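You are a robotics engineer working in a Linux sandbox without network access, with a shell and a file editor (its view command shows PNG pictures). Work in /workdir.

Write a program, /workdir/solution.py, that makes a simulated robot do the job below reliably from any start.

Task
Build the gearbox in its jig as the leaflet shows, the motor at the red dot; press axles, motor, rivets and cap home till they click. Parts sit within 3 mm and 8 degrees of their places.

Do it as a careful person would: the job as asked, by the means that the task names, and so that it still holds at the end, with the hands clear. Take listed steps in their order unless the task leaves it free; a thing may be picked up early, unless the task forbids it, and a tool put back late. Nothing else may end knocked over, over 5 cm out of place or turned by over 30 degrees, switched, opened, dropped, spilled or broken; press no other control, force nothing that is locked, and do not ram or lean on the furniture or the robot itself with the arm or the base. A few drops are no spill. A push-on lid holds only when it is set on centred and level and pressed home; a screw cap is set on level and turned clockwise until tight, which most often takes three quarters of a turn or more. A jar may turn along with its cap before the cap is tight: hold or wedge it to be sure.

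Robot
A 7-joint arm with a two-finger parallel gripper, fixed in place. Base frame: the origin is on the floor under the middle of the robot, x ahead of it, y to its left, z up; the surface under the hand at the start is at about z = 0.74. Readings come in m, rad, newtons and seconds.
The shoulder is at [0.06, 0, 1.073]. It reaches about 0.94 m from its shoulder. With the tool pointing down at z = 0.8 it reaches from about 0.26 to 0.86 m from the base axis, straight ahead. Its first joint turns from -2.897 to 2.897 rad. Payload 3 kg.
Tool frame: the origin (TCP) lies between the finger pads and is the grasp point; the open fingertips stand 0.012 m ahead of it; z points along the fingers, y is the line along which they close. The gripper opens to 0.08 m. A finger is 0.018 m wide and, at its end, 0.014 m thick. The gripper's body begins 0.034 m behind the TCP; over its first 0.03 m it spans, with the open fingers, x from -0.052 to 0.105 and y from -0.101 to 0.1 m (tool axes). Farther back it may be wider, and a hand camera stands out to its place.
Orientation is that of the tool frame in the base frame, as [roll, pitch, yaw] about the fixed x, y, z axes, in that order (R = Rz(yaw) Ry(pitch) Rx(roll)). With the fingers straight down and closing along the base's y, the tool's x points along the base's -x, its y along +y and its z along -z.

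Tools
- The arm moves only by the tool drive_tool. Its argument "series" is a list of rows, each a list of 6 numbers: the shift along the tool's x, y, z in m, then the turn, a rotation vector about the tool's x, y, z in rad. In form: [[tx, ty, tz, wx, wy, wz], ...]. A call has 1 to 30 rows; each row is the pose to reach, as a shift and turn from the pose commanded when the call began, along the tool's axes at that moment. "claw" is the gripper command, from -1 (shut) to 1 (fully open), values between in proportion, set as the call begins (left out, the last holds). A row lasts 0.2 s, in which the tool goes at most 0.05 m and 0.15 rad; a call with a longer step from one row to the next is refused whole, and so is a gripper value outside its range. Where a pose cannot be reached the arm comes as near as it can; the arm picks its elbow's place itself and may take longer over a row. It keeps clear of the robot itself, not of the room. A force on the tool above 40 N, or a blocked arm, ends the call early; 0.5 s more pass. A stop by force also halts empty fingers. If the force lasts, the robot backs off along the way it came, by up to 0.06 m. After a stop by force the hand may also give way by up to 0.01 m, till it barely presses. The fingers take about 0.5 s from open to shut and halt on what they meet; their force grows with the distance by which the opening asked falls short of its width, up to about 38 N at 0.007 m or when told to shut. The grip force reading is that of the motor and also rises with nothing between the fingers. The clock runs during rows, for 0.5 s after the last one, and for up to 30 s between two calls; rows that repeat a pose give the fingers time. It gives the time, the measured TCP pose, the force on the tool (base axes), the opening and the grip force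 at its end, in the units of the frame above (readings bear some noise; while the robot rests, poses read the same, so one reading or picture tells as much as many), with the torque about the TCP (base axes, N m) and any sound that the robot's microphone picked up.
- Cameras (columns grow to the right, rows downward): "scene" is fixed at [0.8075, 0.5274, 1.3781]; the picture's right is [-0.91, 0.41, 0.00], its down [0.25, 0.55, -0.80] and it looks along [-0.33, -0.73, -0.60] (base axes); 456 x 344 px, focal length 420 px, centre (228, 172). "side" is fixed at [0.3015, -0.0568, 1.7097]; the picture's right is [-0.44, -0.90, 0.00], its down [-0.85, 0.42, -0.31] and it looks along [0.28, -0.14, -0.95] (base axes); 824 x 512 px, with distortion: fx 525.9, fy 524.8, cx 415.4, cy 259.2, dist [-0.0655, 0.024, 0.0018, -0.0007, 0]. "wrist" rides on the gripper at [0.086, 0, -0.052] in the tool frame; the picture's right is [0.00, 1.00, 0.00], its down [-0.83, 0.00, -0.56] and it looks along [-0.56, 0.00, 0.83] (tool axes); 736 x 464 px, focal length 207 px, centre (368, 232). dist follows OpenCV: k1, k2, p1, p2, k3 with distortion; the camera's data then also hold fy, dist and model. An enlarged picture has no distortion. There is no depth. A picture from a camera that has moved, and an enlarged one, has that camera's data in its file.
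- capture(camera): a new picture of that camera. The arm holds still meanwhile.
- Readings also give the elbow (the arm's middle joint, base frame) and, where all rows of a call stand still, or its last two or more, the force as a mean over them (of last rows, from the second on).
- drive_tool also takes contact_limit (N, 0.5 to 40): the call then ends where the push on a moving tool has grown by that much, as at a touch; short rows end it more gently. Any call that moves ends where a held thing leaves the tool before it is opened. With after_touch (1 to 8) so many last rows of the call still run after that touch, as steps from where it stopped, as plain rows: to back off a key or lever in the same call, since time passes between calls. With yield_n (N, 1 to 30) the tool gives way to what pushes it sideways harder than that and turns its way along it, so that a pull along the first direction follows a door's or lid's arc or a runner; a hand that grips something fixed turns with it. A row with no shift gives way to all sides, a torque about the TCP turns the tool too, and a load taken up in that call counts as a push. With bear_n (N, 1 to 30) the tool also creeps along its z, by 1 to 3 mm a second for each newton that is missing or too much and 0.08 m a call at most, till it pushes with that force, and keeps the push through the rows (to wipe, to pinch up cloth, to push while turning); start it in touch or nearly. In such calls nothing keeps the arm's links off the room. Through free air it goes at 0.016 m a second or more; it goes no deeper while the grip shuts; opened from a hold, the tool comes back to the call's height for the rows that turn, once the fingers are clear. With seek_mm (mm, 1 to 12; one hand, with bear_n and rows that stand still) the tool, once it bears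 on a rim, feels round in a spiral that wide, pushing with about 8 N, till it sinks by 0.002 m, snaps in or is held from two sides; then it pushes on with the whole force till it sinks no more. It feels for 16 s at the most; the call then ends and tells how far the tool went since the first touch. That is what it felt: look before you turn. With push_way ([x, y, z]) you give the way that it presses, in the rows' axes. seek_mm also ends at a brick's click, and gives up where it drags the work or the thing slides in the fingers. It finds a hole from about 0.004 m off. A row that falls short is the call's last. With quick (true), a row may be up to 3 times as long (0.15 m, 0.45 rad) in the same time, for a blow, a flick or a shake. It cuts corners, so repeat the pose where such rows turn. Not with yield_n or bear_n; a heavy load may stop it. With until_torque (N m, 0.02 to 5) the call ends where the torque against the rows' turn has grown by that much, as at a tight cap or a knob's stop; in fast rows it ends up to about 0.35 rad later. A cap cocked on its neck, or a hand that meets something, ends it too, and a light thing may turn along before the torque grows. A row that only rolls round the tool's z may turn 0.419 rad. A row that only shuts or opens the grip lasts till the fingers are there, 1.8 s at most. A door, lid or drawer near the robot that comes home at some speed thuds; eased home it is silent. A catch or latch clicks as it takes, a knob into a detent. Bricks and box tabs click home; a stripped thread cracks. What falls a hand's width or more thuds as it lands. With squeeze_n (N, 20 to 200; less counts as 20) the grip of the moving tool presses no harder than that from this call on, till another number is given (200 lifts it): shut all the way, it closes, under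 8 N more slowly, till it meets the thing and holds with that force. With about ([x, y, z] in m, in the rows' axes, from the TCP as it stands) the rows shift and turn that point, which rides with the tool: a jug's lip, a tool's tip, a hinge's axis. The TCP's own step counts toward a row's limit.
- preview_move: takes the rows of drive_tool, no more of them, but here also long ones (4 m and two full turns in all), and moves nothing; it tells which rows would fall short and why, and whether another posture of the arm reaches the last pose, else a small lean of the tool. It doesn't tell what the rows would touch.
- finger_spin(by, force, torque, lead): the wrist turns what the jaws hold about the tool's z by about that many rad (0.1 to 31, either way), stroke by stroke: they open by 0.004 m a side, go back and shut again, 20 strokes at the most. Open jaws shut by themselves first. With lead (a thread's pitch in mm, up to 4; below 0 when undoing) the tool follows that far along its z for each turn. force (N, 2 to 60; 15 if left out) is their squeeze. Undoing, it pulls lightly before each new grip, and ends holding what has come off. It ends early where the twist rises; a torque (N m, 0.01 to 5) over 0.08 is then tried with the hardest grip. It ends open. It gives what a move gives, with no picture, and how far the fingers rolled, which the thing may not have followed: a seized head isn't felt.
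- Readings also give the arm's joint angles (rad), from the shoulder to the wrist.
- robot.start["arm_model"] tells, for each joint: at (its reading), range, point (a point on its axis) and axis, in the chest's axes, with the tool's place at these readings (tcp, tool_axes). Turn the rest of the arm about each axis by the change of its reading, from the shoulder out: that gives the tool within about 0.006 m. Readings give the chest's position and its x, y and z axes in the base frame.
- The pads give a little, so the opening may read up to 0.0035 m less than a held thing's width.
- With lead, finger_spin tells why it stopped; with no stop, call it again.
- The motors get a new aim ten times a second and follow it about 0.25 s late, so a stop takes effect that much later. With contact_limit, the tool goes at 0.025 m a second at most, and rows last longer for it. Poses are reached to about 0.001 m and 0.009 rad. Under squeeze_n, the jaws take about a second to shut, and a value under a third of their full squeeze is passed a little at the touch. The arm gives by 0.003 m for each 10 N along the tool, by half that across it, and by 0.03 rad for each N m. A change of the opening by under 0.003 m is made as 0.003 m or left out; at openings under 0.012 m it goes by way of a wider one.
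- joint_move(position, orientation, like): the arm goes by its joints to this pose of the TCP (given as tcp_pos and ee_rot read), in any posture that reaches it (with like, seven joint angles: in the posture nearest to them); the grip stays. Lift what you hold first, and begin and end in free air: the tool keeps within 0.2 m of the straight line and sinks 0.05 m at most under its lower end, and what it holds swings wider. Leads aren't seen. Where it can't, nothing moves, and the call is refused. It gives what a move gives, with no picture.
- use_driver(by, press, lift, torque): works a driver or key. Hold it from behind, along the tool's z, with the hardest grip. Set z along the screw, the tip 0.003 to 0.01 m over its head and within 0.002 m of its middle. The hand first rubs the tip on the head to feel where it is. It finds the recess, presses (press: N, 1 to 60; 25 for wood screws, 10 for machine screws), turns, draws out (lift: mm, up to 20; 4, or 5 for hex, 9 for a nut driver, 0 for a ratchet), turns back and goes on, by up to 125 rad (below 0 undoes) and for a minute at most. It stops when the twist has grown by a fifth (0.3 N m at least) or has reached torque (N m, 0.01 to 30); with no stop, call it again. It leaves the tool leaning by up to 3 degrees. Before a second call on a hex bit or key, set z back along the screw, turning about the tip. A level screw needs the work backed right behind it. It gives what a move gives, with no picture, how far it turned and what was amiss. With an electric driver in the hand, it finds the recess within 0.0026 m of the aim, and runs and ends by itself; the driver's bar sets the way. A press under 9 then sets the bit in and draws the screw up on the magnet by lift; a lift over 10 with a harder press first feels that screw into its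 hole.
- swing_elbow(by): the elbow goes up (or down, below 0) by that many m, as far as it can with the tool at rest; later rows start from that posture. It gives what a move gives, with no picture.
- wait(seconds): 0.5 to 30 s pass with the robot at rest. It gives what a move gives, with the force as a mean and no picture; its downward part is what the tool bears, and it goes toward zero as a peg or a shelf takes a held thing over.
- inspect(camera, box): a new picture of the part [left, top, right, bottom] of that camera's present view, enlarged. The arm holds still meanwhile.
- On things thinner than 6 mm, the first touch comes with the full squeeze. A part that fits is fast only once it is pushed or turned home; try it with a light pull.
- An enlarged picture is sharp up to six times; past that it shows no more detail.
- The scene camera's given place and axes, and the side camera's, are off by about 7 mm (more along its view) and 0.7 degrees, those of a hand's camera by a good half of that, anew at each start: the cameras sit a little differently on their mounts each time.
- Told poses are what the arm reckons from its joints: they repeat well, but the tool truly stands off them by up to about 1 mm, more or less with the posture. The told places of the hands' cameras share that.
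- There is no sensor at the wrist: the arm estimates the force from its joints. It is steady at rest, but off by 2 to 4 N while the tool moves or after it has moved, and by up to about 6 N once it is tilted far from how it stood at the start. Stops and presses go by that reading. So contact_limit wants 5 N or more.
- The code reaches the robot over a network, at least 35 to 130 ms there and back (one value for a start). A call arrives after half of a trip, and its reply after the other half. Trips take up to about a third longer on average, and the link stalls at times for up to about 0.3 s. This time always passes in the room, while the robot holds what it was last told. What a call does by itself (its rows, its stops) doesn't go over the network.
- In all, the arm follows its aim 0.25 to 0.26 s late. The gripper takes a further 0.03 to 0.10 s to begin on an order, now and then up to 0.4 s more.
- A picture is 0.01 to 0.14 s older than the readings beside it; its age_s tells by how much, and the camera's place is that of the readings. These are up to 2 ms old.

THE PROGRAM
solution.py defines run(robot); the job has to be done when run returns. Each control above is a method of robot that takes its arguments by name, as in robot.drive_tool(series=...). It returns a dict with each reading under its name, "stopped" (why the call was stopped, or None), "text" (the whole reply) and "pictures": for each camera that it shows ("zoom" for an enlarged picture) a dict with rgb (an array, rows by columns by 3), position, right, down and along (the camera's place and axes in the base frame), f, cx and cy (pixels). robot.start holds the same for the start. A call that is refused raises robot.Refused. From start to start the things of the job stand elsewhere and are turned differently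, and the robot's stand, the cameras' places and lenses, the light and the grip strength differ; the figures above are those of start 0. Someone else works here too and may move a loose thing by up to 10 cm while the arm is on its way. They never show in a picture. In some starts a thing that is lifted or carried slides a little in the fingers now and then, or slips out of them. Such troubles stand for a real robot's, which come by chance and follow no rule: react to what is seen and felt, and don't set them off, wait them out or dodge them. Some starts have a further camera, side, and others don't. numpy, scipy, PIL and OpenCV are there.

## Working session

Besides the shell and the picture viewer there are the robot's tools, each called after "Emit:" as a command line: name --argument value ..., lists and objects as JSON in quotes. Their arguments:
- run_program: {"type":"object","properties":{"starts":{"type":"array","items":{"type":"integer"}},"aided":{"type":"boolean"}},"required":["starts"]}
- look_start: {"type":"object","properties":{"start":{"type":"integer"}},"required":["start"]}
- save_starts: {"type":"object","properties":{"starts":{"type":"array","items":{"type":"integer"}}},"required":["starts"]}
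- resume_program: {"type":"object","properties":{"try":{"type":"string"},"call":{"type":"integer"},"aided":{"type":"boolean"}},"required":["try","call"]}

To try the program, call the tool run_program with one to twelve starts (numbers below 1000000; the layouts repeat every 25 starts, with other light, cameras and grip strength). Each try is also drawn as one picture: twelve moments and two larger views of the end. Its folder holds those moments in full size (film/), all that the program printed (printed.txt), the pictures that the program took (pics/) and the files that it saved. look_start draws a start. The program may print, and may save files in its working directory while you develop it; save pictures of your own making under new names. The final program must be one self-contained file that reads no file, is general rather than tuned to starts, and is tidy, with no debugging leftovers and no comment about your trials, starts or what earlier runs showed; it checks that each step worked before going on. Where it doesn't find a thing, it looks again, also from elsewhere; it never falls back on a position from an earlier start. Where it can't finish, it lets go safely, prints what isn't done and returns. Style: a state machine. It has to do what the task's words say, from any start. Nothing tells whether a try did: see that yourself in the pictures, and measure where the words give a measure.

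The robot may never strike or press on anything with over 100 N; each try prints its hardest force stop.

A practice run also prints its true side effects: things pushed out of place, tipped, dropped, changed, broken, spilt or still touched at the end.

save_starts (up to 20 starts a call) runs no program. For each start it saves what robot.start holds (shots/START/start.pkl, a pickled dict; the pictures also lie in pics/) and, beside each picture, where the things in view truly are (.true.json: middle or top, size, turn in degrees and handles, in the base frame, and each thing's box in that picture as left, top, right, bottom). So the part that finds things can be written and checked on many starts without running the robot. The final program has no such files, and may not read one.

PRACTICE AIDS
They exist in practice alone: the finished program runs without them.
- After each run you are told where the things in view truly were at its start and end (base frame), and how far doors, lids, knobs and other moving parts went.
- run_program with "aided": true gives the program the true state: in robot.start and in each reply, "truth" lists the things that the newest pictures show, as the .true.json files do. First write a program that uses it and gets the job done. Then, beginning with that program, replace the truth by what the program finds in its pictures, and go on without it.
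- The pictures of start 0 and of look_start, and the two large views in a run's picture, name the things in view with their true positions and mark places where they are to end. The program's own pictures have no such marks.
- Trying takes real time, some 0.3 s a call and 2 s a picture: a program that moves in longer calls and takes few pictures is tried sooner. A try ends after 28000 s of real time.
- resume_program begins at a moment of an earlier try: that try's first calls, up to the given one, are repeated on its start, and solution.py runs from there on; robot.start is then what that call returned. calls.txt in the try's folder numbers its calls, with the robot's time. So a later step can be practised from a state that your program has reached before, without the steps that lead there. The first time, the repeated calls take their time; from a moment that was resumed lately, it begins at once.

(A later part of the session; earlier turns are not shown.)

```bash
cd /workdir && cat src/a_head.py src/b_shape.py src/c_models.py
```

```text
"""Builds the note feed gearbox in its jig, in the order of the leaflet."""
import itertools
import math
from dataclasses import dataclass

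import cv2
import numpy as np
from scipy.optimize import minimize
from scipy.spatial.transform import Rotation

MM = 1e-3
DEG = math.pi / 180
EX, EY, EZ = np.eye(3)


# ---------------------------------------------------------------- poses

def unit(v):
    v = np.asarray(v, float)
    return v / (np.linalg.norm(v, axis=-1, keepdims=True) + 1e-12)


def rot(vec):
    return cv2.Rodrigues(np.asarray(vec, float))[0]


def rotvec(R):
    return Rotation.from_matrix(R[:3, :3]).as_rotvec()


def pose(p=(0, 0, 0), R=None):
    T = np.eye(4)
    T[:3, 3] = p
    if R is not None:
        T[:3, :3] = R
    return T


def flat_pose(x, y, z, yaw):
    return pose((x, y, z), rot(EZ * yaw))


def inv(T):
    return pose(-T[:3, :3].T @ T[:3, 3], T[:3, :3].T)


def apply(T, points):
    return np.asarray(points, float) @ T[:3, :3].T + T[:3, 3]


def at(T, x=0.0, y=0.0, z=0.0):
    """The place of a point that is given in mm in the frame T."""
    return apply(T, np.array([x, y, z]) * MM)


def moved(T, shift):
    return pose(T[:3, 3] + shift, T[:3, :3])


def nudged(T, step):
    """T shifted by step[:3] and turned by step[3:] about its origin, in the parent's axes."""
    return pose(T[:3, 3] + step[:3], rot(step[3:]) @ T[:3, :3])


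def heading(T):
    return math.atan2(T[1, 0], T[0, 0])


def wrap(angle):
    return (angle + math.pi) % (2 * math.pi) - math.pi


def direction(angle):
    return np.array([math.cos(angle), math.sin(angle), 0.0])


def angle_between(a, b):
    return math.acos(np.clip(np.dot(unit(a), unit(b)), -1, 1))


def frame_along(z, x=None):
    """Axes whose z is given and whose x lies as near to the given one as it can."""
    z = unit(z)
    if x is None or np.linalg.norm(np.cross(z, unit(x))) < 1e-3:
        x = EX if abs(z[0]) < 0.8 else EY
    y = unit(np.cross(z, x))
    return np.column_stack([np.cross(y, z), y, z])


def distance(a, b):
    return float(np.linalg.norm(np.asarray(a) - np.asarray(b)))


# ---------------------------------------------------------------- solids

def circle(count):
    angles = np.arange(count) * 2 * math.pi / count
    return np.column_stack([np.cos(angles), np.sin(angles), 0 * angles])


class Shape:
    """A rigid body made of upright cones and prisms. Sizes are given in mm and kept in m."""

    def __init__(self, spacing=1.5):
        self.spacing = spacing * MM
        self.cones = []
        self.prisms = []
        self.outlines = []
        self.blocks = []
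        self.points = np.zeros((0, 3))
        self.tangents = np.zeros((0, 3))

    def _add(self, points, tangents):
        self.points = np.vstack([self.points, points])
        self.tangents = np.vstack([self.tangents, tangents])
        return self

    def ring(self, r, z, x=0.0, y=0.0):
        radial = circle(max(12, int(2 * math.pi * r * MM / self.spacing)))
        return self._add((radial * r + (x, y, z)) * MM, np.cross(EZ, radial))

    def line(self, a, b):
        a, b = np.array(a) * MM, np.array(b) * MM
        n = max(1, int(distance(a, b) / self.spacing))
        t = (np.arange(n)[:, None] + 0.5) / n
        return self._add(a + t * (b - a), np.tile(unit(b - a), (n, 1)))

    def cone(self, r, z0, z1, x=0.0, y=0.0, r1=None, rims=(True, True), outline=True):
        r1 = r if r1 is None else r1
        self.cones.append(np.array([x, y, r, r1, z0, z1]) * MM)
        if outline:
            self.outlines.append((*self.cones[-1], 1.0))
        self.blocks.append(np.vstack([circle(20) * r + (x, y, z0), circle(20) * r1 + (x, y, z1)]) * MM)
        for drawn, radius, z in zip(rims, (r, r1), (z0, z1)):
            if drawn:
                self.ring(radius, z, x, y)
        return self

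    def prism(self, corners, z0, z1, rims=(True, True), uprights=None):
        """Corners run counter-clockwise; uprights lists those whose upright edge shows."""
        corners = np.array(corners, float)
        following = np.roll(corners, -1, axis=0)
        normals = unit(np.column_stack([following[:, 1] - corners[:, 1], corners[:, 0] - following[:, 0]]))
        normals = np.vstack([np.column_stack([normals, 0 * normals[:, 0]]), -EZ, EZ])
        offsets = np.r_[(normals[:-2, :2] * corners).sum(1), -z0, z1] * MM
        self.prisms.append((normals, offsets))
        self.blocks.append(np.array([(*corner, z) for z in (z0, z1) for corner in corners]) * MM)
        for i, (a, b) in enumerate(zip(corners, following)):
            for drawn, z in zip(rims, (z0, z1)):
                if drawn:
                    self.line((*a, z), (*b, z))
            if uprights is None or i in uprights:
                self.line((*a, z0), (*a, z1))
        return self

    def box(self, xs, ys, zs, **options):
        (x0, x1), (y0, y1) = sorted(xs), sorted(ys)
        return self.prism([(x0, y0), (x1, y0), (x1, y1), (x0, y1)], *zs, **options)

    def barrel(self, r, half, z0, z1, rims=(True, True)):
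        """A cylinder with two flats, at x = half and x = -half."""
        angles = np.linspace(-1, 1, 9) * math.asin(half / r)
        side = np.column_stack([-np.sin(angles), np.cos(angles)]) * r
        self.outlines.append((0.0, 0.0, r * MM, r * MM, z0 * MM, z1 * MM, half / r))
        return self.prism(np.vstack([side, -side]), z0, z1, rims, uprights=(0, 8, 9, 17))

    @property
    def corners(self):
        return np.vstack(self.blocks)

    def edges(self, eye):
        """Points and tangents of all edges, with the cones' outlines as seen from eye."""
        points, tangents = [self.points], [self.tangents]
        for x, y, r0, r1, z0, z1, widest in self.outlines:
            away = math.hypot(eye[0] - x, eye[1] - y)
            cosine = (r0 + (r1 - r0) * (eye[2] - z0) / (z1 - z0)) / max(away, 1e-9)
            if abs(cosine) > 0.97:
                continue
            n = max(1, int((z1 - z0) / self.spacing))
            t = (np.arange(n)[:, None] + 0.5) / n
            for side in (-1, 1):
                radial = direction(math.atan2(eye[1] - y, eye[0] - x) + side * math.acos(cosine))
                a, b = radial * r0 + (x, y, z0), radial * r1 + (x, y, z1)
                if abs(radial[0]) <= widest:
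                    points.append(a + t * (b - a))
                    tangents.append(np.tile(unit(b - a), (n, 1)))
        return np.vstack(points), np.vstack(tangents)

    def hides(self, points, eye, grow=-0.15 * MM):
        """Which of the points this body hides from eye."""
        ray = eye - points
        hidden = np.zeros(len(points), bool)
        rise = np.where(np.abs(ray[:, 2]) < 1e-9, 1e-9, ray[:, 2])
        for x, y, r0, r1, z0, z1 in self.cones:
            ta, tb = (z0 - grow - points[:, 2]) / rise, (z1 + grow - points[:, 2]) / rise
            lo, hi = np.maximum(np.minimum(ta, tb), 0), np.minimum(np.maximum(ta, tb), 1)
            start = points[:, :2] - (x, y)
            nearest = -(start * ray[:, :2]).sum(1) / ((ray[:, :2] ** 2).sum(1) + 1e-12)
            t = np.clip(nearest, lo, np.maximum(lo, hi))
            radius = r0 + (r1 - r0) * np.clip((points[:, 2] + t * rise - z0) / (z1 - z0), 0, 1)
            hidden |= (lo < hi) & (np.linalg.norm(start + t[:, None] * ray[:, :2], axis=1) < radius + grow)
        for normals, offsets in self.prisms:
            speed = ray @ normals.T
            speed[np.abs(speed) < 1e-12] = 1e-12
            t = (offsets + grow - points @ normals.T) / speed
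            lo = np.where(speed < 0, t, 0).max(1).clip(0)
            hidden |= lo < np.where(speed > 0, t, 1).min(1).clip(None, 1)
        return hidden


# ---------------------------------------------------------------- the kit (sizes in mm)

AXLE_X = (-30, -6, 18, 42)
BOSS_TOPS = (10, 14, 18, 22)
POSTS = ((-60.5, -21), (-60.5, 21), (60.5, -21), (60.5, 21))
MOTOR_X = -52
AXLE_CUPS = [(-126 + 36 * i, -58) for i in range(4)]
RIVET_CUPS = [(18 + 36 * i, -58) for i in range(4)]
GEAR_PEGS = [(-125 + 50 * i, 55) for i in range(4)]
MOTOR_RING = (-125, -2)
RED_DOT = (-82.7, 0, 8)
SIDES = (-1, 1)
TOP_ONLY = (False, True)


def board_shape():
    shape = Shape(2.0).box((-155, 155), (-85, 85), (0, 6))
    for place in AXLE_CUPS:
        shape.cone(5.5, 6, 17, *place).ring(2.36, 17, *place)
    for place in RIVET_CUPS:
        shape.cone(4.4, 6, 18, *place).ring(2.4, 18, *place)
    for place in GEAR_PEGS:
        shape.cone(5.8, 6, 14, *place)
    return shape.cone(9.4, 6, 17, *MOTOR_RING).ring(6.4, 17, *MOTOR_RING)


def jig_shape():
    shape = Shape(2.0).box((-87.5, 87.5), (-45.5, 45.5), (0, 8)).ring(4, 8, RED_DOT[0])
    for x, y in itertools.product(SIDES, SIDES):
        for chamfer, zs, rims in ((0, (8, 12), (True, False)), (2, (12, 14), TOP_ONLY)):
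            shape.box((54.4 * x, 75.4 * x), ((27.4 + chamfer) * y, 34.4 * y), zs, rims=rims)
            shape.box(((68.4 + chamfer) * x, 75.4 * x), (13.4 * y, 34.4 * y), zs, rims=rims)
    return shape


def case_shape():
    shape = Shape().box((-68, 68), (-27, 27), (0, 4))
    shape.box((65.2, 68), (-16, 16), (4, 14), rims=TOP_ONLY)
    shape.box((-64.7, -61), (-10.3, 10.3), (4, 25), rims=TOP_ONLY, uprights=())
    for side in SIDES:
        shape.box((-55, 55), (24.2 * side, 27 * side), (4, 14), rims=TOP_ONLY)
        shape.box((-61, -48), (10.3 * side, 13 * side), (4, 25), rims=TOP_ONLY)
    for place in POSTS:
        shape.cone(5.5, 4, 34, *place).ring(3.1, 34, *place)
    for x, top in zip(AXLE_X, BOSS_TOPS):
        shape.cone(4.1, 4, top, x).ring(2.45, top, x)
    return shape


def plate_shape():
    shape = Shape().box((-68, 68), (-27, 27), (0, 3)).ring(11.63, 3, MOTOR_X).ring(4.76, 3, AXLE_X[3])
    for place in POSTS:
        shape.ring(2.36, 3, *place)
    for x in AXLE_X[:3]:
        shape.ring(2.03, 3, x)
    return shape


def rest_shape():
    shape = Shape().box((-48, 48), (-8, 8), (0, 9))
    for side in SIDES:
        shape.box((30.5 * side, 38.5 * side), (-32, 32), (0, 9))
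    return shape


def wheel_shape():
    return Shape(0.8).cone(16.75, 0, 3, outline=False).cone(19, 0, 3, outline=False)


def motor_shape():
    shape = Shape(0.7).barrel(10.1, 7.2, 7, 26.7).barrel(10.1, 7.2, 26.7, 31.7, rims=TOP_ONLY).cone(3, 31.7, 33.5)
    return shape.cone(4.6, 0, 6.5, rims=(False, False), outline=False)


@dataclass(eq=False)
class Kind:
    """A sort of part. Its z points up in the gearbox, from its underside."""
    name: str
    colour: str
    shape: Shape
    height: float
    width: float            # between the pads
    band: tuple             # the stretch of z that the pads may hold
    length: float = 0.0     # of the flat sides that the pads hold; 0 for a round part
    shelf: float = 0.0      # the top of a wheel that the fingers must stay above
    flips: bool = False     # alike at both ends

    @property
    def round(self):
        return self.length == 0 and self.name != "motor"


def sleeve(colour, height):
    shape = Shape(0.5).cone(4.5, 0, height).ring(1.7, 0).ring(1.7, height)
    return Kind(colour + " sleeve", colour, shape, height, 9, (0, height), flips=True)


CASE = Kind("case", "grey", case_shape(), 34, 54, (1, 14), length=110)
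PLATE = Kind("plate", "sky", plate_shape(), 3, 54, (0, 3), length=136)
AXLE = Kind("axle", "steel", Shape(0.6).cone(1.5, 0.7, 31.3).ring(0.8, 32).ring(0.8, 0), 32, 3, (1, 31), flips=True)
GEAR = Kind("white gear", "white", wheel_shape().cone(4.75, 3, 7.5, outline=False).ring(7, 7.5).ring(1.7, 7.5),
            7.5, 10.5, (3, 7.5), shelf=3)
OUTPUT = Kind("output gear", "orange", wheel_shape().cone(3.9, 3, 27).cone(2.5, 27, 33), 33, 7.8, (3, 27), shelf=3)
MOTOR = Kind("motor", "brass", motor_shape(), 32, 20, (8, 31.5))
SLEEVES = [sleeve("red", 16), sleeve("yellow", 12), sleeve("blue", 8)]
RIVET = Kind("rivet", "black", Shape(0.5).cone(1.8, 0.6, 9).cone(4.75, 9, 15.4), 16, 9.5, (9, 16))
ROLLER = Kind("roller", "black", Shape(0.8).cone(10.9, 0, 12).ring(4.6, 0).ring(4.6, 12), 12, 21, (0, 12), flips=True)
CAP = Kind("cap", "green", Shape(0.6).cone(7, 0, 8).cone(7, 8, 9, r1=6, rims=TOP_ONLY).ring(2.7, 0), 9, 14, (0, 8.5))
BOARD, JIG, REST = board_shape(), jig_shape(), rest_shape()

# A finger, with x outward from its pad and y toward its tip: what it hides, and the edges that show best.
FINGER = Shape().box((0, 14.5), (-6.5, 11.5), (-9, 9)).prism([(8, -6), (12, -40), (28, -40), (28, -20), (15, -5)], -11, 11)
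PALM = Shape().box((-53, 22), (-104, 104), (-100, -34))
```

```bash
cd /workdir && cat src/d_view.py src/e_arm.py
```

```text
# ---------------------------------------------------------------- pictures and model fitting

class View:
    """One picture with the camera that took it."""

    def __init__(self, picture):
        self.rgb = picture["rgb"]
        self.size = self.rgb.shape[1::-1]
        self.f = picture["f"]
        self.centre = np.array([picture["cx"], picture["cy"]]) - 0.5
        axes = np.column_stack([picture["right"], picture["down"], picture["along"]])
        self.told = pose(picture["position"], Rotation.from_matrix(axes).as_matrix())
        self.pose = self.told
        self.hand = []
        self.light = cv2.GaussianBlur((self.rgb.astype(np.float32) / 255) ** 2.2, (0, 0), 0.7)

    @property
    def eye(self):
        return self.pose[:3, 3]

    def pixels(self, in_camera):
        return self.f * in_camera[..., :2] / np.maximum(in_camera[..., 2:], 1e-4) + self.centre

    def project(self, points):
        return self.pixels(apply(inv(self.pose), points))

    def rays(self, pixels):
        flat = (np.asarray(pixels, float) - self.centre) / self.f
        return np.concatenate([flat, np.ones_like(flat[..., :1])], -1) @ self.pose[:3, :3].T

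    def on_level(self, pixels, z):
        rays = self.rays(pixels)
        return self.eye + rays * ((z - self.eye[2]) / np.minimum(rays[..., 2:], -1e-3))

    def holds(self, pixels, margin=2):
        return ((pixels > margin) & (pixels < np.array(self.size) - 1 - margin)).all(-1)


def sample(image, pixels):
    pixels = np.ascontiguousarray(pixels, np.float32)
    return cv2.remap(image, pixels[..., 0], pixels[..., 1], cv2.INTER_LINEAR, borderMode=cv2.BORDER_REPLICATE)


def seen_edges(view, shape, T, others=(), camera=None):
    """The edge points of a shape at T that a view shows, with their pixels and their normals there."""
    camera = view.pose if camera is None else camera
    eye = apply(inv(T), camera[:3, 3])
    points, tangents = shape.edges(eye)
    to_camera = inv(camera) @ T
    pixels = view.pixels(apply(to_camera, points))
    keep = view.holds(pixels, 4) & ~shape.hides(points, eye)
    for other, place in itertools.chain(view.hand, others):
        relative = inv(place) @ T
        keep[keep] = ~other.hides(apply(relative, points[keep]), apply(relative, eye), 0.2 * MM)
    points, pixels = points[keep], pixels[keep]
    along = view.pixels(apply(to_camera, points + 1e-4 * tangents[keep])) - pixels
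    length = np.linalg.norm(along, axis=1)
    keep = length > 0.25 * 1e-4 * view.f / np.linalg.norm(eye - points, axis=1)
    return points[keep], pixels[keep], (along / length[:, None])[keep][:, ::-1] * (1, -1)


def edge_peaks(view, pixels, normals, reach, count=4):
    """The strongest edges along each normal: their offsets in pixels, and their strengths from 0 to 1."""
    step = max(0.5, reach / 24)
    offsets = np.arange(-math.ceil(reach / step) - 2, math.ceil(reach / step) + 3) * step
    line = pixels[:, None] + offsets[None, :, None] * normals[:, None]
    across = (normals[:, ::-1] * (1, -1))[:, None]
    colour = sum(sample(view.light, line + side * across) for side in (-2, -1, 0, 1, 2)) / 5
    colour = cv2.GaussianBlur(colour, (5, 1), 0.9)
    change = np.linalg.norm(colour[:, 2:] - colour[:, :-2], axis=2) / min(step, 1.0)
    level = colour[:, 1:-1].mean(2) + 1e-4
    relative = change / (2.2 * (level + 0.08 * level ** 0.55))
    left, middle, right = change[:, :-2], change[:, 1:-1], change[:, 2:]
    height = np.where((middle >= left) & (middle > right), relative[:, 1:-1], 0)
    best = np.argsort(-height, axis=1)[:, :count]
    left, middle, right, height = (np.take_along_axis(a, best, 1) for a in (left, middle, right, height))
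    shift = 0.5 * (left - right) / np.minimum(left - 2 * middle + right, -1e-6)
    floor = 0.035 + 1.5 * np.percentile(relative, 25)
    strength = height ** 3 / (height ** 3 + floor ** 3) * (0.7 + 0.3 * height / (height.max(1, keepdims=True) + 1e-6))
    return offsets[best + 2] + np.clip(shift, -1, 1) * step, strength


def fit_edges(scene, start, spread, widths):
    """Fits parameters so that model edges meet picture edges.

    scene(x) lists (view, shape, pose, others, camera pose); start and spread are the prior; widths are
    the search widths in mm, round by round. Returns the parameters and the share of edges that were met.
    """
    x = np.array(start, float)
    spread = np.asarray(spread, float)
    met = 0.0
    for width in widths:
        items = scene(x)
        probes = [scene(x + 1e-5 * e) for e in np.eye(len(x))]
        groups = []
        for k, (view, shape, T, others, camera) in enumerate(items):
            points, pixels, normals = seen_edges(view, shape, T, others, camera)
            if len(points) < 4:
                continue
            scale = view.f * MM / np.median(apply(inv(camera) @ T, points)[:, 2])
            sigma = max(width * scale, 1.0)
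            slopes = [((view.pixels(apply(inv(p[k][4]) @ p[k][2], points)) - pixels) * normals).sum(1) / 1e-5
                      for p in probes]
            groups.append((np.column_stack(slopes), *edge_peaks(view, pixels, normals, 2.5 * sigma),
                           np.full(len(points), sigma)))
        if not groups:
            return x, 0.0
        J, peaks, strength, sigma = (np.concatenate(g) for g in zip(*groups))
        step = np.zeros(len(x))
        for _ in range(4):
            miss = peaks - (J @ step)[:, None]
            likely = strength * np.exp(-0.5 * (miss / sigma[:, None]) ** 2)
            weights = likely / (likely.sum(1, keepdims=True) + 0.25)
            total = weights.sum(1) / sigma ** 2
            A = J.T @ (J * total[:, None]) + np.diag(spread ** -2.0)
            b = J.T @ ((weights * peaks).sum(1) / sigma ** 2) + (start - x) / spread ** 2
            step = np.linalg.solve(A, b)
        x = x + step
        met = float(likely.max(1).mean())
    return x, met


def fit_pose(views, shape, T, spread, widths, others=()):
    """Fits a shape's pose; spread is the prior in mm and degrees along and about the base's axes."""
    spread = np.r_[np.array(spread[:3]) * MM, np.array(spread[3:]) * DEG]
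    x, met = fit_edges(lambda x: [(v, shape, nudged(T, x), others, v.pose) for v in views],
                       np.zeros(6), spread, widths)
    return nudged(T, x), met


# ---------------------------------------------------------------- the arm

DOWN = np.diag([-1.0, 1.0, -1.0])


def turn_matrices(axis, angles):
    K = np.cross(np.eye(3), axis)
    return np.eye(3) + np.sin(angles)[:, None, None] * K + (1 - np.cos(angles))[:, None, None] * (K @ K)


def tool_axes(yaw, lean=(0.0, 0.0, 0.0)):
    """The fingers point down, with the camera on the side of -x turned by yaw; then the tool turns by lean."""
    return rot(lean) @ rot(EZ * yaw) @ DOWN


def yaw_and_lean(R):
    across = np.cross(-EZ, R[:3, 2])
    lean = unit(across) * angle_between(-EZ, R[:3, 2])
    return heading(rot(-lean) @ R[:3, :3] @ DOWN), lean


class Kinematics:
    """The arm's joints, from the model that the robot gives of itself."""

    def __init__(self, start):
        model = start["arm_model"]
        chest = pose(start["chest position"], np.array(start["chest axes"]).T)
        self.rest = np.array(model["at"])
        self.limits = np.array(model["range"])
        self.points = apply(chest, model["point"])
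        self.axes = unit(np.array(model["axis"]) @ chest[:3, :3].T)
        self.tool = chest @ pose(model["tcp"], Rotation.from_matrix(np.array(model["tool_axes"]).T).as_matrix())
        self.shoulder = self.points[0]

    def forward(self, q):
        """The tool's axes and place, and each joint's point and axis, for rows of joint angles."""
        R, p = np.tile(np.eye(3), (len(q), 1, 1)), np.zeros((len(q), 3))
        points, axes = [], []
        for point, axis, angles in zip(self.points, self.axes, (q - self.rest).T):
            points.append(R @ point + p)
            axes.append(R @ axis)
            R = R @ turn_matrices(axis, angles)
            p = points[-1] - R @ point
        return R @ self.tool[:3, :3], R @ self.tool[:3, 3] + p, np.stack(points, 1), np.stack(axes, 1)

    def bearing(self, p):
        return np.arctan2(p[..., 1] - self.shoulder[1], p[..., 0] - self.shoulder[0])

    def solve(self, goals):
        """Joint angles with the elbow up, their least distance from a limit, and the joints' points."""
        goals = np.asarray(goals)
        bearing = self.bearing(goals[:, :3, 3] - 0.2 * goals[:, :3, 2])
        q = np.tile([0.0, 0.5, 0.0, 1.7, 0.0, 0.95, 0.0], (len(goals), 1))
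        q[:, 0] = bearing
        q[:, 6] = bearing - np.arctan2(-goals[:, 1, 0] - goals[:, 0, 1], goals[:, 1, 1] - goals[:, 0, 0])
        free = [0, 1, 3, 4, 5, 6]
        for _ in range(16):
            R, p, points, axes = self.forward(q)
            miss = np.hstack([goals[:, :3, 3] - p,
                              0.3 * Rotation.from_matrix(goals[:, :3, :3] @ R.transpose(0, 2, 1)).as_rotvec()])
            J = np.concatenate([np.cross(axes, p[:, None] - points), 0.3 * axes], 2)[:, free]
            step = np.linalg.solve(J @ J.transpose(0, 2, 1) + 1e-4 * np.eye(6), J @ miss[..., None])[..., 0]
            q[:, free] += step / np.maximum(1, np.abs(step).max(1, keepdims=True) / 0.4)
            q[:, 3] = np.maximum(q[:, 3], 0.5)
        middle = self.limits.mean(1)
        q = middle + wrap(q - middle)
        room = np.minimum(q - self.limits[:, 0], self.limits[:, 1] - q).min(1)
        room = np.minimum(room, q[:, 3] - 0.55)
        return q, np.where(np.linalg.norm(miss, axis=1) < 1e-3, room, -1.0), points


class Arm:
    """Moves the tool through poses in the base frame and keeps track of the pose that it aims at."""

    def __init__(self, robot):
        self.robot = robot
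        self.joints = Kinematics(robot.start)
        self.reading = robot.start
        self.aim = self.pose
        self.doubt = 1.0
        self.sounds = []

    @property
    def pose(self):
        return pose(self.reading["tcp_pos"], Rotation.from_euler("xyz", self.reading["ee_rot"]).as_matrix())

    @property
    def gap(self):
        return self.reading["finger_gap"]

    def drive(self, poses, gap=None, **options):
        """One call through the poses; tells why it was stopped, if it was."""
        steps = [inv(self.aim) @ T for T in poses]
        if gap is not None:
            options["claw"] = float(np.clip(gap / 0.04 - 1, -1, 1))
        self.reading = self.robot.drive_tool(series=[[*S[:3, 3], *rotvec(S)] for S in steps], **options)
        if self.reading.get("heard"):
            self.sounds.append(self.reading["heard"])
        stopped, now = self.reading["stopped"], self.pose
        pressed = "bear_n" in options or "contact_limit" in options
        if not stopped and not pressed and self.off(poses[-1]) > 1:
            stopped = "fell short"
        if stopped or "bear_n" in options:
            self.aim, self.doubt = now, 2.0
        elif pressed:
            self.aim = poses[-1]
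        else:
            share = self.doubt / (self.doubt + 1)
            error = np.r_[now[:3, 3] - poses[-1][:3, 3], rotvec(now @ inv(poses[-1]))]
            self.aim, self.doubt = nudged(poses[-1], share * error), share + 0.03
        return stopped

    def off(self, T):
        """How far the tool stands from a pose, as a share of what is usual at most."""
        now = self.pose
        return max(distance(now[:3, 3], T[:3, 3]) / (3 * MM), np.linalg.norm(rotvec(now @ inv(T))) / (1.5 * DEG))

    def follow(self, poses, **options):
        poses = list(poses)
        while poses:
            turned = np.cumsum([np.linalg.norm(rotvec(inv(a) @ b)) for a, b in zip([self.aim] + poses, poses)])
            count = min(30, int((turned < 2.8).sum()))
            stopped = self.drive(poses[:count], **options)
            if stopped:
                return stopped
            poses = poses[count:]
        return None

    def path(self, goals, speed=0.04):
        """Evenly timed poses from the present aim through the goals, setting off and arriving gently."""
        stations = [self.aim, *goals]
        q = self.joints.solve(stations)[0]
        q[0] = self.reading["joint angles"]
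        knots = []
        for T, angles in zip(stations, q):
            yaw, lean = yaw_and_lean(T)
            unwound = angles[0] + angles[2] - angles[6]
            offset = T[:3, 3] - self.joints.shoulder
            knots.append([math.hypot(*offset[:2]), self.joints.bearing(T[:3, 3]), offset[2],
                          unwound + wrap(yaw - unwound), *lean[:2]])
        knots = np.array(knots)
        change = np.diff(knots, axis=0)
        shift = np.linalg.norm(change[:, :3] * np.column_stack([np.ones(len(change)), knots[1:, 0], np.ones(len(change))]), axis=1)
        turn = np.abs(change[:, 3]) + np.linalg.norm(change[:, 4:], axis=1)
        rows = np.maximum(np.maximum(shift / speed, turn / 0.135), 1e-3)
        times = np.r_[0, np.cumsum(rows)]
        count = math.ceil(times[-1])
        even = np.linspace(0, times[-1], count + 1)
        eased = np.convolve(np.r_[0, even, times[-1], times[-1]], [0.25, 0.5, 0.25], "valid")
        poses = []
        for t in eased:
            reach, bearing, height, yaw, *lean = (np.interp(t, times, column) for column in knots.T)
            poses.append(pose(self.joints.shoulder + reach * direction(bearing) + height * EZ, tool_axes(yaw, (*lean, 0))))
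        return poses

    def move(self, *goals, speed=0.04, rest=0, **options):
        poses = self.path(goals, speed)
        return self.follow(poses + poses[-1:] * rest, **options)

    def creep(self, goal, limit=8.0, step=1.0 * MM):
        """Goes straight to a pose in short rows; stops at a touch."""
        origin = self.aim
        change = np.r_[goal[:3, 3] - origin[:3, 3], rotvec(goal @ inv(origin))]
        count = max(1, math.ceil(np.linalg.norm(change[:3]) / step))
        return self.follow([nudged(origin, change * (i + 1) / count) for i in range(count)], contact_limit=limit)

    def grip(self, gap, **options):
        return self.drive([self.aim], gap=gap, **options)
```

```bash
cd /workdir && cat src/f_plan.py src/g_eyes.py
```

```text
# ---------------------------------------------------------------- room for the hand

def skin(sections, spacing):
    """Points over a body whose sections across z are rectangles (z, x0, x1, y0, y1); the first one is its face."""
    sections = np.array(sections, float)
    points = []
    for i, (a, b) in enumerate(zip(sections, sections[1:])):
        for t in np.linspace(0, 1, math.ceil(abs(b[0] - a[0]) / (1.5 * spacing)) + 1)[min(i, 1):]:
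            z, x0, x1, y0, y1 = a + t * (b - a)
            xs, ys = (np.linspace(lo, hi, math.ceil(abs(hi - lo) / spacing) + 1) for lo, hi in ((x0, x1), (y0, y1)))
            points += [(x, y, z) for x in xs for y in ys
                       if z == sections[0, 0] or x in (xs[0], xs[-1]) or y in (ys[0], ys[-1])]
    return np.array(points) * MM


def finger_points(shut, opened):
    """The space that both fingers sweep between two openings (mm)."""
    inner, outer = shut / 2, opened / 2
    one = np.vstack([skin([(12, -9, 9, inner, outer + 14), (-2, -9, 9, inner, outer + 18)], 3.5),
                     skin([(-8, -10, 10, inner, outer + 21), (-20, -10.5, 10.5, inner, outer + 26)], 6)])
    return np.vstack([one, one * (1, -1, 1)])


BODY = np.vstack([
    skin([(-36, -20, 20, -98, 98), (-50, -22, 22, -102, 102)], 11),
    skin([(-70, -26, 26, -104, 104), (-126, -33, 33, -104, 104)], 26),
    skin([(-45, -52, -20, -19, 19), (-85, -52, -20, -19, 19)], 11),
    skin([(-49, 86, 93, -14, 14), (-59, 72, 105, -14, 14), (-72, 70, 111, -14, 14), (-90, 50, 100, -14, 14)], 11),
    *(circle(14) * 58 * MM - EZ * depth * MM for depth in range(120, 300, 35))])
WRIST_BALL = 75 * MM * np.vstack([circle(8), circle(6) * 0.7 - 0.7 * EZ, -EZ])


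class Relief:
    """The height of everything round a place, widened by each of some margins."""

    def __init__(self, heights, origin, cell, margins):
        self.origin, self.cell = origin, cell
        sizes = [2 * round(margin * MM / cell) + 1 for margin in margins]
        self.maps = [cv2.dilate(heights, cv2.getStructuringElement(cv2.MORPH_ELLIPSE, (n, n))) for n in sizes]

    def room(self, points):
        """For each margin, by how much the rows of points stay above everything."""
        cells = ((points[..., :2] - self.origin) / self.cell + 0.5).astype(np.int32).clip(0, len(self.maps[0]) - 1)
        index = cells[..., 1] * len(self.maps[0]) + cells[..., 0]
        return [(points[..., 2] - heights.ravel()[index]).min(-1) for heights in self.maps]


def carried(tools, points):
    return points.astype(np.float32) @ tools[:, :3, :3].transpose(0, 2, 1).astype(np.float32) + \
        tools[:, None, :3, 3].astype(np.float32)


class Site:
    """Rates poses of the tool near one place: how well the arm reaches them and how much room the hand has."""

    def __init__(self, joints, near, far):
        self.joints, self.near, self.far = joints, near, far

    def reach(self, tools):
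        keys = np.round(np.hstack([tools[:, :3, 3] / (8 * MM), tools[:, :3, 1:3].reshape(-1, 6) * 40]))
        _, first, back = np.unique(keys, axis=0, return_index=True, return_inverse=True)
        q, room, points = self.joints.solve(tools[first])
        balls = np.concatenate([(points[:, 5] + t * (points[:, 3] - points[:, 5]))[:, None] + WRIST_BALL
                                for t in (0.0, 0.25, 0.5)], 1)
        cost = (np.maximum(0.35 - room, 0) / 0.25) ** 2 + (np.maximum(np.abs(q[:, 4]) - 1.7, 0) / 0.5) ** 2
        return np.where((room > 0.06) & (self.far.room(balls)[0] > 0), cost, np.inf)[back.ravel()]

    def body(self, tools):
        tight, wide = self.far.room(carried(tools, BODY))
        return np.where(tight > 2.4 * MM, 0.4 * (wide < 2.4 * MM) + np.maximum(1 - tight / (8 * MM), 0) * 0.4, np.inf)

    def fingers(self, tools, points):
        rooms = np.array(self.near.room(carried(tools, points))) < 0.6 * MM
        return np.where(rooms[0], np.inf, 0.8 * rooms[1] + 0.3 * rooms[2])

    def rate(self, tools, points):
        shape = tools.shape[:-2]
        tools = tools.reshape(-1, 4, 4)
        tilt = np.arccos(np.clip(-tools[:, 2, 2], -1, 1))
        bearing = self.joints.bearing(tools[:, :3, 3])
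        turned = 1 + tools[:, 0, 0] * np.cos(bearing) + tools[:, 1, 0] * np.sin(bearing)
        cost = np.where(tilt < 60 * DEG, 0.6 * (tilt / (30 * DEG)) ** 2 + 0.12 * turned, np.inf)
        for test in (self.reach, self.body, lambda rows: self.fingers(rows, points)):
            left = np.isfinite(cost)
            if left.any():
                cost[left] += test(tools[left])
        return cost.reshape(shape)


# ---------------------------------------------------------------- grasps

OPENING = 6.0
LEANS = np.array([0, 4, 8, 12, 16, 20, 25, 30, 34, 38, 42, 45, 48, 50, 52]) * DEG
PAD_CORNERS = np.array([(x, 0, z) for x in (-9, 9) for z in (12, -6)]) * MM


@dataclass
class Grasp:
    cost: float
    tool: np.ndarray        # where the tool takes the part
    part: np.ndarray        # the part's pose at that moment
    width: float
    goal: object = None
    spot: np.ndarray = None     # the part's pose when it is let go


def tilt_of(T):
    return angle_between(T[:3, 2], EZ)


def spins(centre, count):
    """Turns about the upright line through a point."""
    return np.array([pose(centre) @ flat_pose(0, 0, 0, a) @ pose(-centre) for a in np.arange(count) * 2 * math.pi / count])


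def settled(kind, T):
    """A round part's pose with its y level, and stood plumb where it nearly is."""
    if not kind.round:
        return T
    middle, axis = at(T, z=kind.height / 2), T[:3, 2]
    if abs(axis[2]) > math.cos(5 * DEG):
        axis = EZ * np.sign(axis[2])
    return pose(middle - axis * kind.height / 2 * MM, frame_along(axis, -EZ))


def closings(kind, T):
    """The ways to close on a part: direction, width, the points that the pads may meet, their weight, a cost."""
    zs = np.arange(kind.band[0] + 0.25, kind.band[1], 0.5)
    line = np.outer(zs, EZ) * MM
    share = 0.5 / min(9.0, kind.band[1] - kind.band[0])
    plumb = abs(T[2, 2]) > math.cos(5 * DEG)
    if kind.length:
        strip = np.vstack([line + EX * x * MM for x in np.arange(-kind.length / 2, kind.length / 2, 2)])
        ways = [(T[:3, 1], kind.width, strip, share / 8, 0.0)]
    elif kind is MOTOR and plumb:
        ways = [(T[:3, :3] @ direction(a * DEG), 20, line, share, c) for a, c in ((90, 0.0), (65, 0.4), (115, 0.4))]
        ways.append((T[:3, 0], 14.5, line, share, 0.2))
    elif kind is MOTOR:
        across = unit(np.cross(EZ, T[:3, 2]))
        ways = [(across, 20, line, share, 0.0) if abs(across @ T[:3, 1]) > 0.75 else (T[:3, 0], 14.5, line, share, 0.3)]
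    else:
        ways = [(T[:3, 1], kind.width, line, share, 0.0)]
    if abs(T[2, 2]) < 0.35 and not kind.length and not kind.shelf:
        face = np.vstack([circle(12) * r * MM for r in (0.6, 1.4)]) + EZ * kind.height / 2 * MM
        ways.append((T[:3, 2], kind.height, face, 1 / 24, 1.5))
    if kind.round and plumb:
        return ways
    return [(side * way[0], *way[1:]) for way in ways for side in SIDES]


def holds(kind, T, closing, patch, weight):
    """Poses of the tool that close along one direction on a part, and the cost of each for its grip."""
    patch = apply(T, patch)
    middle = patch.mean(0)
    base = frame_along(np.cross(np.cross(closing, -EZ), closing), np.cross(closing, -EZ))
    ahead, down = base[:, 0], base[:, 2]
    lowest = (apply(T, kind.shape.corners) @ down).max()
    if kind.shelf and T[2, 2] > 0.99:
        lowest = at(T, z=kind.shelf) @ down
    span = np.abs((patch - middle) @ ahead).max() / MM
    shifts = np.arange(-60, 61, 10.0) if kind.length else np.arange(-24, 24.1, 1.5)
    shifts = shifts[np.abs(shifts) < span + (0 if kind.length else 7)]
    rises = np.r_[-4, -2, 0.8, 1.6, 2.6, 4, 5.5, 7, 8.5, np.arange(10, 28, 2)]
    tools = []
    for lean in np.r_[-LEANS[:0:-1], LEANS]:
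        R = base @ rot(EY * lean)
        corners = PAD_CORNERS @ R.T
        centre = R @ np.array([-5.5 * np.sin(2 * lean), 0, 7]) * MM
        for shift, rise in itertools.product(shifts, rises):
            depth = lowest - rise * MM - (corners @ down).max() - middle @ down
            tools.append(pose(middle + ahead * (shift * MM - centre @ ahead) + down * depth, R))
    tools = np.array(tools)
    seen = np.einsum("hpi,hij->hpj", patch - tools[:, None, :3, 3], tools[:, :3, :3]) / MM
    inside = np.minimum(np.minimum(9 - np.abs(seen[..., 0]), 12 - seen[..., 2]), seen[..., 2] + 6)
    cover = np.clip(inside / 2, 0, 1) * weight
    share = cover.sum(1)
    contact = (cover[..., None] * seen).sum(1) / np.maximum(share, 1e-9)[:, None]
    cost = 3 * (1 - np.minimum(share, 1)) ** 2 + 0.3 * (contact[:, 0] / 6) ** 2 + 0.2 * ((contact[:, 2] - 6) / 6) ** 2
    body = np.einsum("hpi,hij->hpj", apply(T, kind.shape.corners) - tools[:, None, :3, 3], tools[:, :3, :3]) / MM
    good = (share > 0.25) & (body[..., 2].min(1) > -31)
    if kind.length:
        cost += (((tools[:, :3, 3] - middle) @ ahead) / (40 * MM)) ** 2
    if kind.shelf:
        good &= ((carried(tools, PAD_CORNERS) - T[:3, 3]) @ T[:3, 2]).min(1) > (kind.shelf + 0.6) * MM
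    return tools[good], cost[good]


def ways_to_take(kind, T, site):
    """For each way of closing, the holds that have room, cheapest first."""
    T = settled(kind, T)
    turns = spins(T[:3, 3], 24 if kind.round and abs(T[2, 2]) > 0.9999 else 1)
    for closing, width, patch, weight, extra in closings(kind, T):
        tools, cost = holds(kind, T, closing, patch, weight)
        if len(tools):
            rated = site.rate(turns @ tools[:, None], finger_points(width, width + OPENING))
            cost = cost + extra + rated.min(1) + (closing[2] / 0.2) ** 2
            best = rated.argmin(1)
            order = [i for i in np.argsort(cost) if np.isfinite(cost[i])]
            yield [Grasp(cost[i], turns[best[i]] @ tools[i], turns[best[i]] @ T, width) for i in order]


def cheapest_move(ways, goal, site):
    """The grasp, and the pose among a goal's, that together cost least."""
    best = None
    for grasps in ways:
        for first in range(0, len(grasps), 40):
            batch = grasps[first:first + 40]
            if best and batch[0].cost >= best.cost:
                break
            width = batch[0].width
            in_part = np.array([inv(g.part) @ g.tool for g in batch])
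            cost = site.rate(goal.poses @ in_part[:, None], finger_points(width, width + OPENING - 2)) + goal.costs
            cost += np.array([g.cost for g in batch])[:, None]
            i, j = np.unravel_index(cost.argmin(), cost.shape)
            if cost[i, j] < (best.cost if best else np.inf):
                best = Grasp(cost[i, j], batch[i].tool, batch[i].part, width, goal, goal.poses[j])
    return best


# ---------------------------------------------------------------- the hand's camera

def finger_poses(tool, gap):
    return [tool @ pose((0, side * gap / 2, 0), np.column_stack([side * EY, EZ, side * EX])) for side in SIDES]


def finger_edges(gap):
    """The edges of the fingertips that show best, in the tool's frame."""
    shape = Shape(0.5)
    for side, ends in itertools.product(SIDES, (
            ((8, 1.5, 10.3), (8, 12.5, 10.3)), ((8.75, 9.35, -5), (8.75, 9.35, 8)), ((8.75, 14.2, -5), (8.75, 14.15, 7)),
            ((8.75, 2, -5.5), (8.75, 8, -5.5)), ((-8.75, 1.5, -5.5), (-8.75, 7.5, -5.5)), ((7, 8.1, -5.5), (-7, 8.1, -5.5)))):
        shape.line(*((x, side * (y + gap / 2 / MM), z) for x, y, z in ends))
    return shape


class Eyes:
    """Takes pictures with the wrist camera and knows how that camera truly sits on the hand."""

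    def __init__(self, robot, arm):
        self.robot, self.arm = robot, arm
        self.lens = View(robot.start["pictures"]["wrist"])
        self.mount = inv(arm.pose) @ self.lens.told
        self.fix = np.eye(4)
        self.gains = np.ones(3, np.float32)
        self.adopt(self.lens)

    def camera(self, tool):
        return tool @ self.mount @ self.fix

    def adopt(self, view):
        view.tool = view.told @ inv(self.mount)
        view.gap = self.arm.gap
        view.hand = [(FINGER, T) for T in finger_poses(view.tool, view.gap)] + [(PALM, view.tool)]
        return self.correct(view)

    def correct(self, view):
        view.pose = view.told @ self.fix
        view.gains = self.gains
        return view

    def look(self, points, margin=0.0):
        """An enlarged picture that shows the points with a margin (m) round them."""
        local = apply(inv(self.camera(self.arm.pose)), np.atleast_2d(points))
        pixels, size = self.lens.pixels(local) + 0.5, np.array(self.lens.size)
        span = np.ptp(pixels, axis=0) + 2 * margin * self.lens.f / np.median(local[:, 2])
        span = size * np.clip((span / size).max(), 1 / 6, 1)
        corner = np.clip((pixels.min(0) + pixels.max(0) - span) / 2, 0, size - span)
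        reply = self.robot.inspect(camera="wrist", box=[*map(float, corner), *map(float, corner + span)])
        return self.adopt(View(reply["pictures"]["zoom"]))

    def look_at_fingers(self):
        view = self.look(np.vstack([apply(T, FINGER.blocks[0]) for T in finger_poses(self.arm.pose, self.arm.gap)]), 0.012)
        view.hand = []
        return view

    def fit_place(self, views):
        """Finds the camera's place on the hand from the fingers in a narrow and a wide opening."""
        shapes = [finger_edges(view.gap) for view in views]

        def scene(x, count=len(views)):
            return [(v, s, v.tool, (), v.told @ pose(x, self.fix[:3, :3])) for v, s in zip(views[:count], shapes)]

        best = (self.fix[:3, 3], 0.0)
        for shift in sorted(itertools.product(range(-12, 13, 3), range(-12, 13, 3), (0, -8, 8)), key=np.linalg.norm):
            fit = fit_edges(lambda x: scene(x, 1), self.fix[:3, 3] + np.array(shift) * MM, [5 * MM] * 3, (2, 1.2, 0.7, 0.4))
            best = max(best, fit, key=lambda found: found[1])
            if best[1] > 0.8:
                break
        self.fix[:3, 3], met = fit_edges(scene, best[0], [5 * MM] * 3, (1.5, 1, 0.6, 0.4, 0.25, 0.15))
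        return met

    def fit_turn(self, views, solids, widths):
        """Finds the camera's turn on the hand from flat-lying solids in several views; gives their poses."""
        def poses(x):
            return [nudged(T, np.r_[x[3 + 4 * i:6 + 4 * i], 0, 0, x[6 + 4 * i]]) for i, (_, T) in enumerate(solids)]

        def scene(x):
            fix = nudged(self.fix, np.r_[0, 0, 0, x[:3]])
            return [(v, shape, T, (), v.told @ fix) for v in views for (shape, _), T in zip(solids, poses(x))]

        spread = np.r_[[0.5 * DEG] * 3, [8 * MM, 8 * MM, 4 * MM, 3 * DEG] * len(solids)]
        x, met = fit_edges(scene, np.zeros(len(spread)), spread, widths)
        self.fix = nudged(self.fix, np.r_[0, 0, 0, x[:3]])
        for view in views:
            self.correct(view)
        return poses(x), met


# ---------------------------------------------------------------- finding the bench

TABLE = 0.74


def chroma(rgb):
    """Logarithms of red and of blue over green, and the brightness."""
    logs = np.log(rgb.astype(np.float32) + 4)
    return logs[..., 0] - logs[..., 1], logs[..., 2] - logs[..., 1], rgb.max(-1)


def grid(T, xs, ys, cell, z=0.0):
    """Points (m) over a rectangle that is given in mm in the frame T."""
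    x, y = np.meshgrid(np.arange(*xs, cell), np.arange(*ys, cell))
    return apply(T, np.dstack([x, y, 0 * x + z]) * MM)


def best_match(layers, cell, step):
    """Where, and turned how, some templates match their maps best. A layer is (map, template, weight);
    a template tells for x and y in mm whether a place belongs to it. Gives score, column, row, angle."""
    x, y = np.meshgrid(*[np.arange(-(210 // cell), 210 // cell + 1) * cell] * 2)
    best = (-np.inf,)
    for angle in np.arange(0, 360, step) * DEG:
        u, v = x * math.cos(angle) + y * math.sin(angle), y * math.cos(angle) - x * math.sin(angle)
        score = 0
        for values, template, weight in layers:
            kernel = template(u, v).astype(np.float32)
            score = score + weight * cv2.filter2D(values.astype(np.float32), -1, kernel / kernel.sum(),
                                                  borderType=cv2.BORDER_CONSTANT)
        row, column = np.unravel_index(score.argmax(), score.shape)
        best = max(best, (float(score.max()), column, row, angle))
    return best


def within(half_x, half_y):
    return lambda x, y: (np.abs(x) < half_x) & (np.abs(y) < half_y)


def round_about(half_x, half_y, width):
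    return lambda x, y: within(half_x + width, half_y + width)(x, y) & ~within(half_x, half_y)(x, y)


def spot_board(view):
    """The beige board on its green mat, roughly, from any one picture: a score up to 2 and a pose."""
    points = grid(flat_pose(0, 0, TABLE, 0), (-1000, 1000), (-1000, 1000), 10, 4)
    pixels = view.project(points)
    red, blue, bright = chroma(sample(view.rgb, pixels))
    shown = view.holds(pixels)
    beige = shown & (red > -0.03) & (red < 0.3) & (blue > -0.5) & (blue < -0.12) & (bright > 60)
    mat = shown & (red < -0.45) & (blue > -0.35) & (blue < 0.15)
    score, column, row, angle = best_match([(beige, within(155, 85), 1.2), (mat, round_about(155, 85, 25), 0.8),
                                            (beige, round_about(155, 85, 25), -0.8)], 10, 5)
    x, y, _ = points[row, column]
    if np.cross(direction(angle), (x, y, 0))[2] < 0:
        angle += math.pi
    return score, flat_pose(x, y, TABLE, angle)
```

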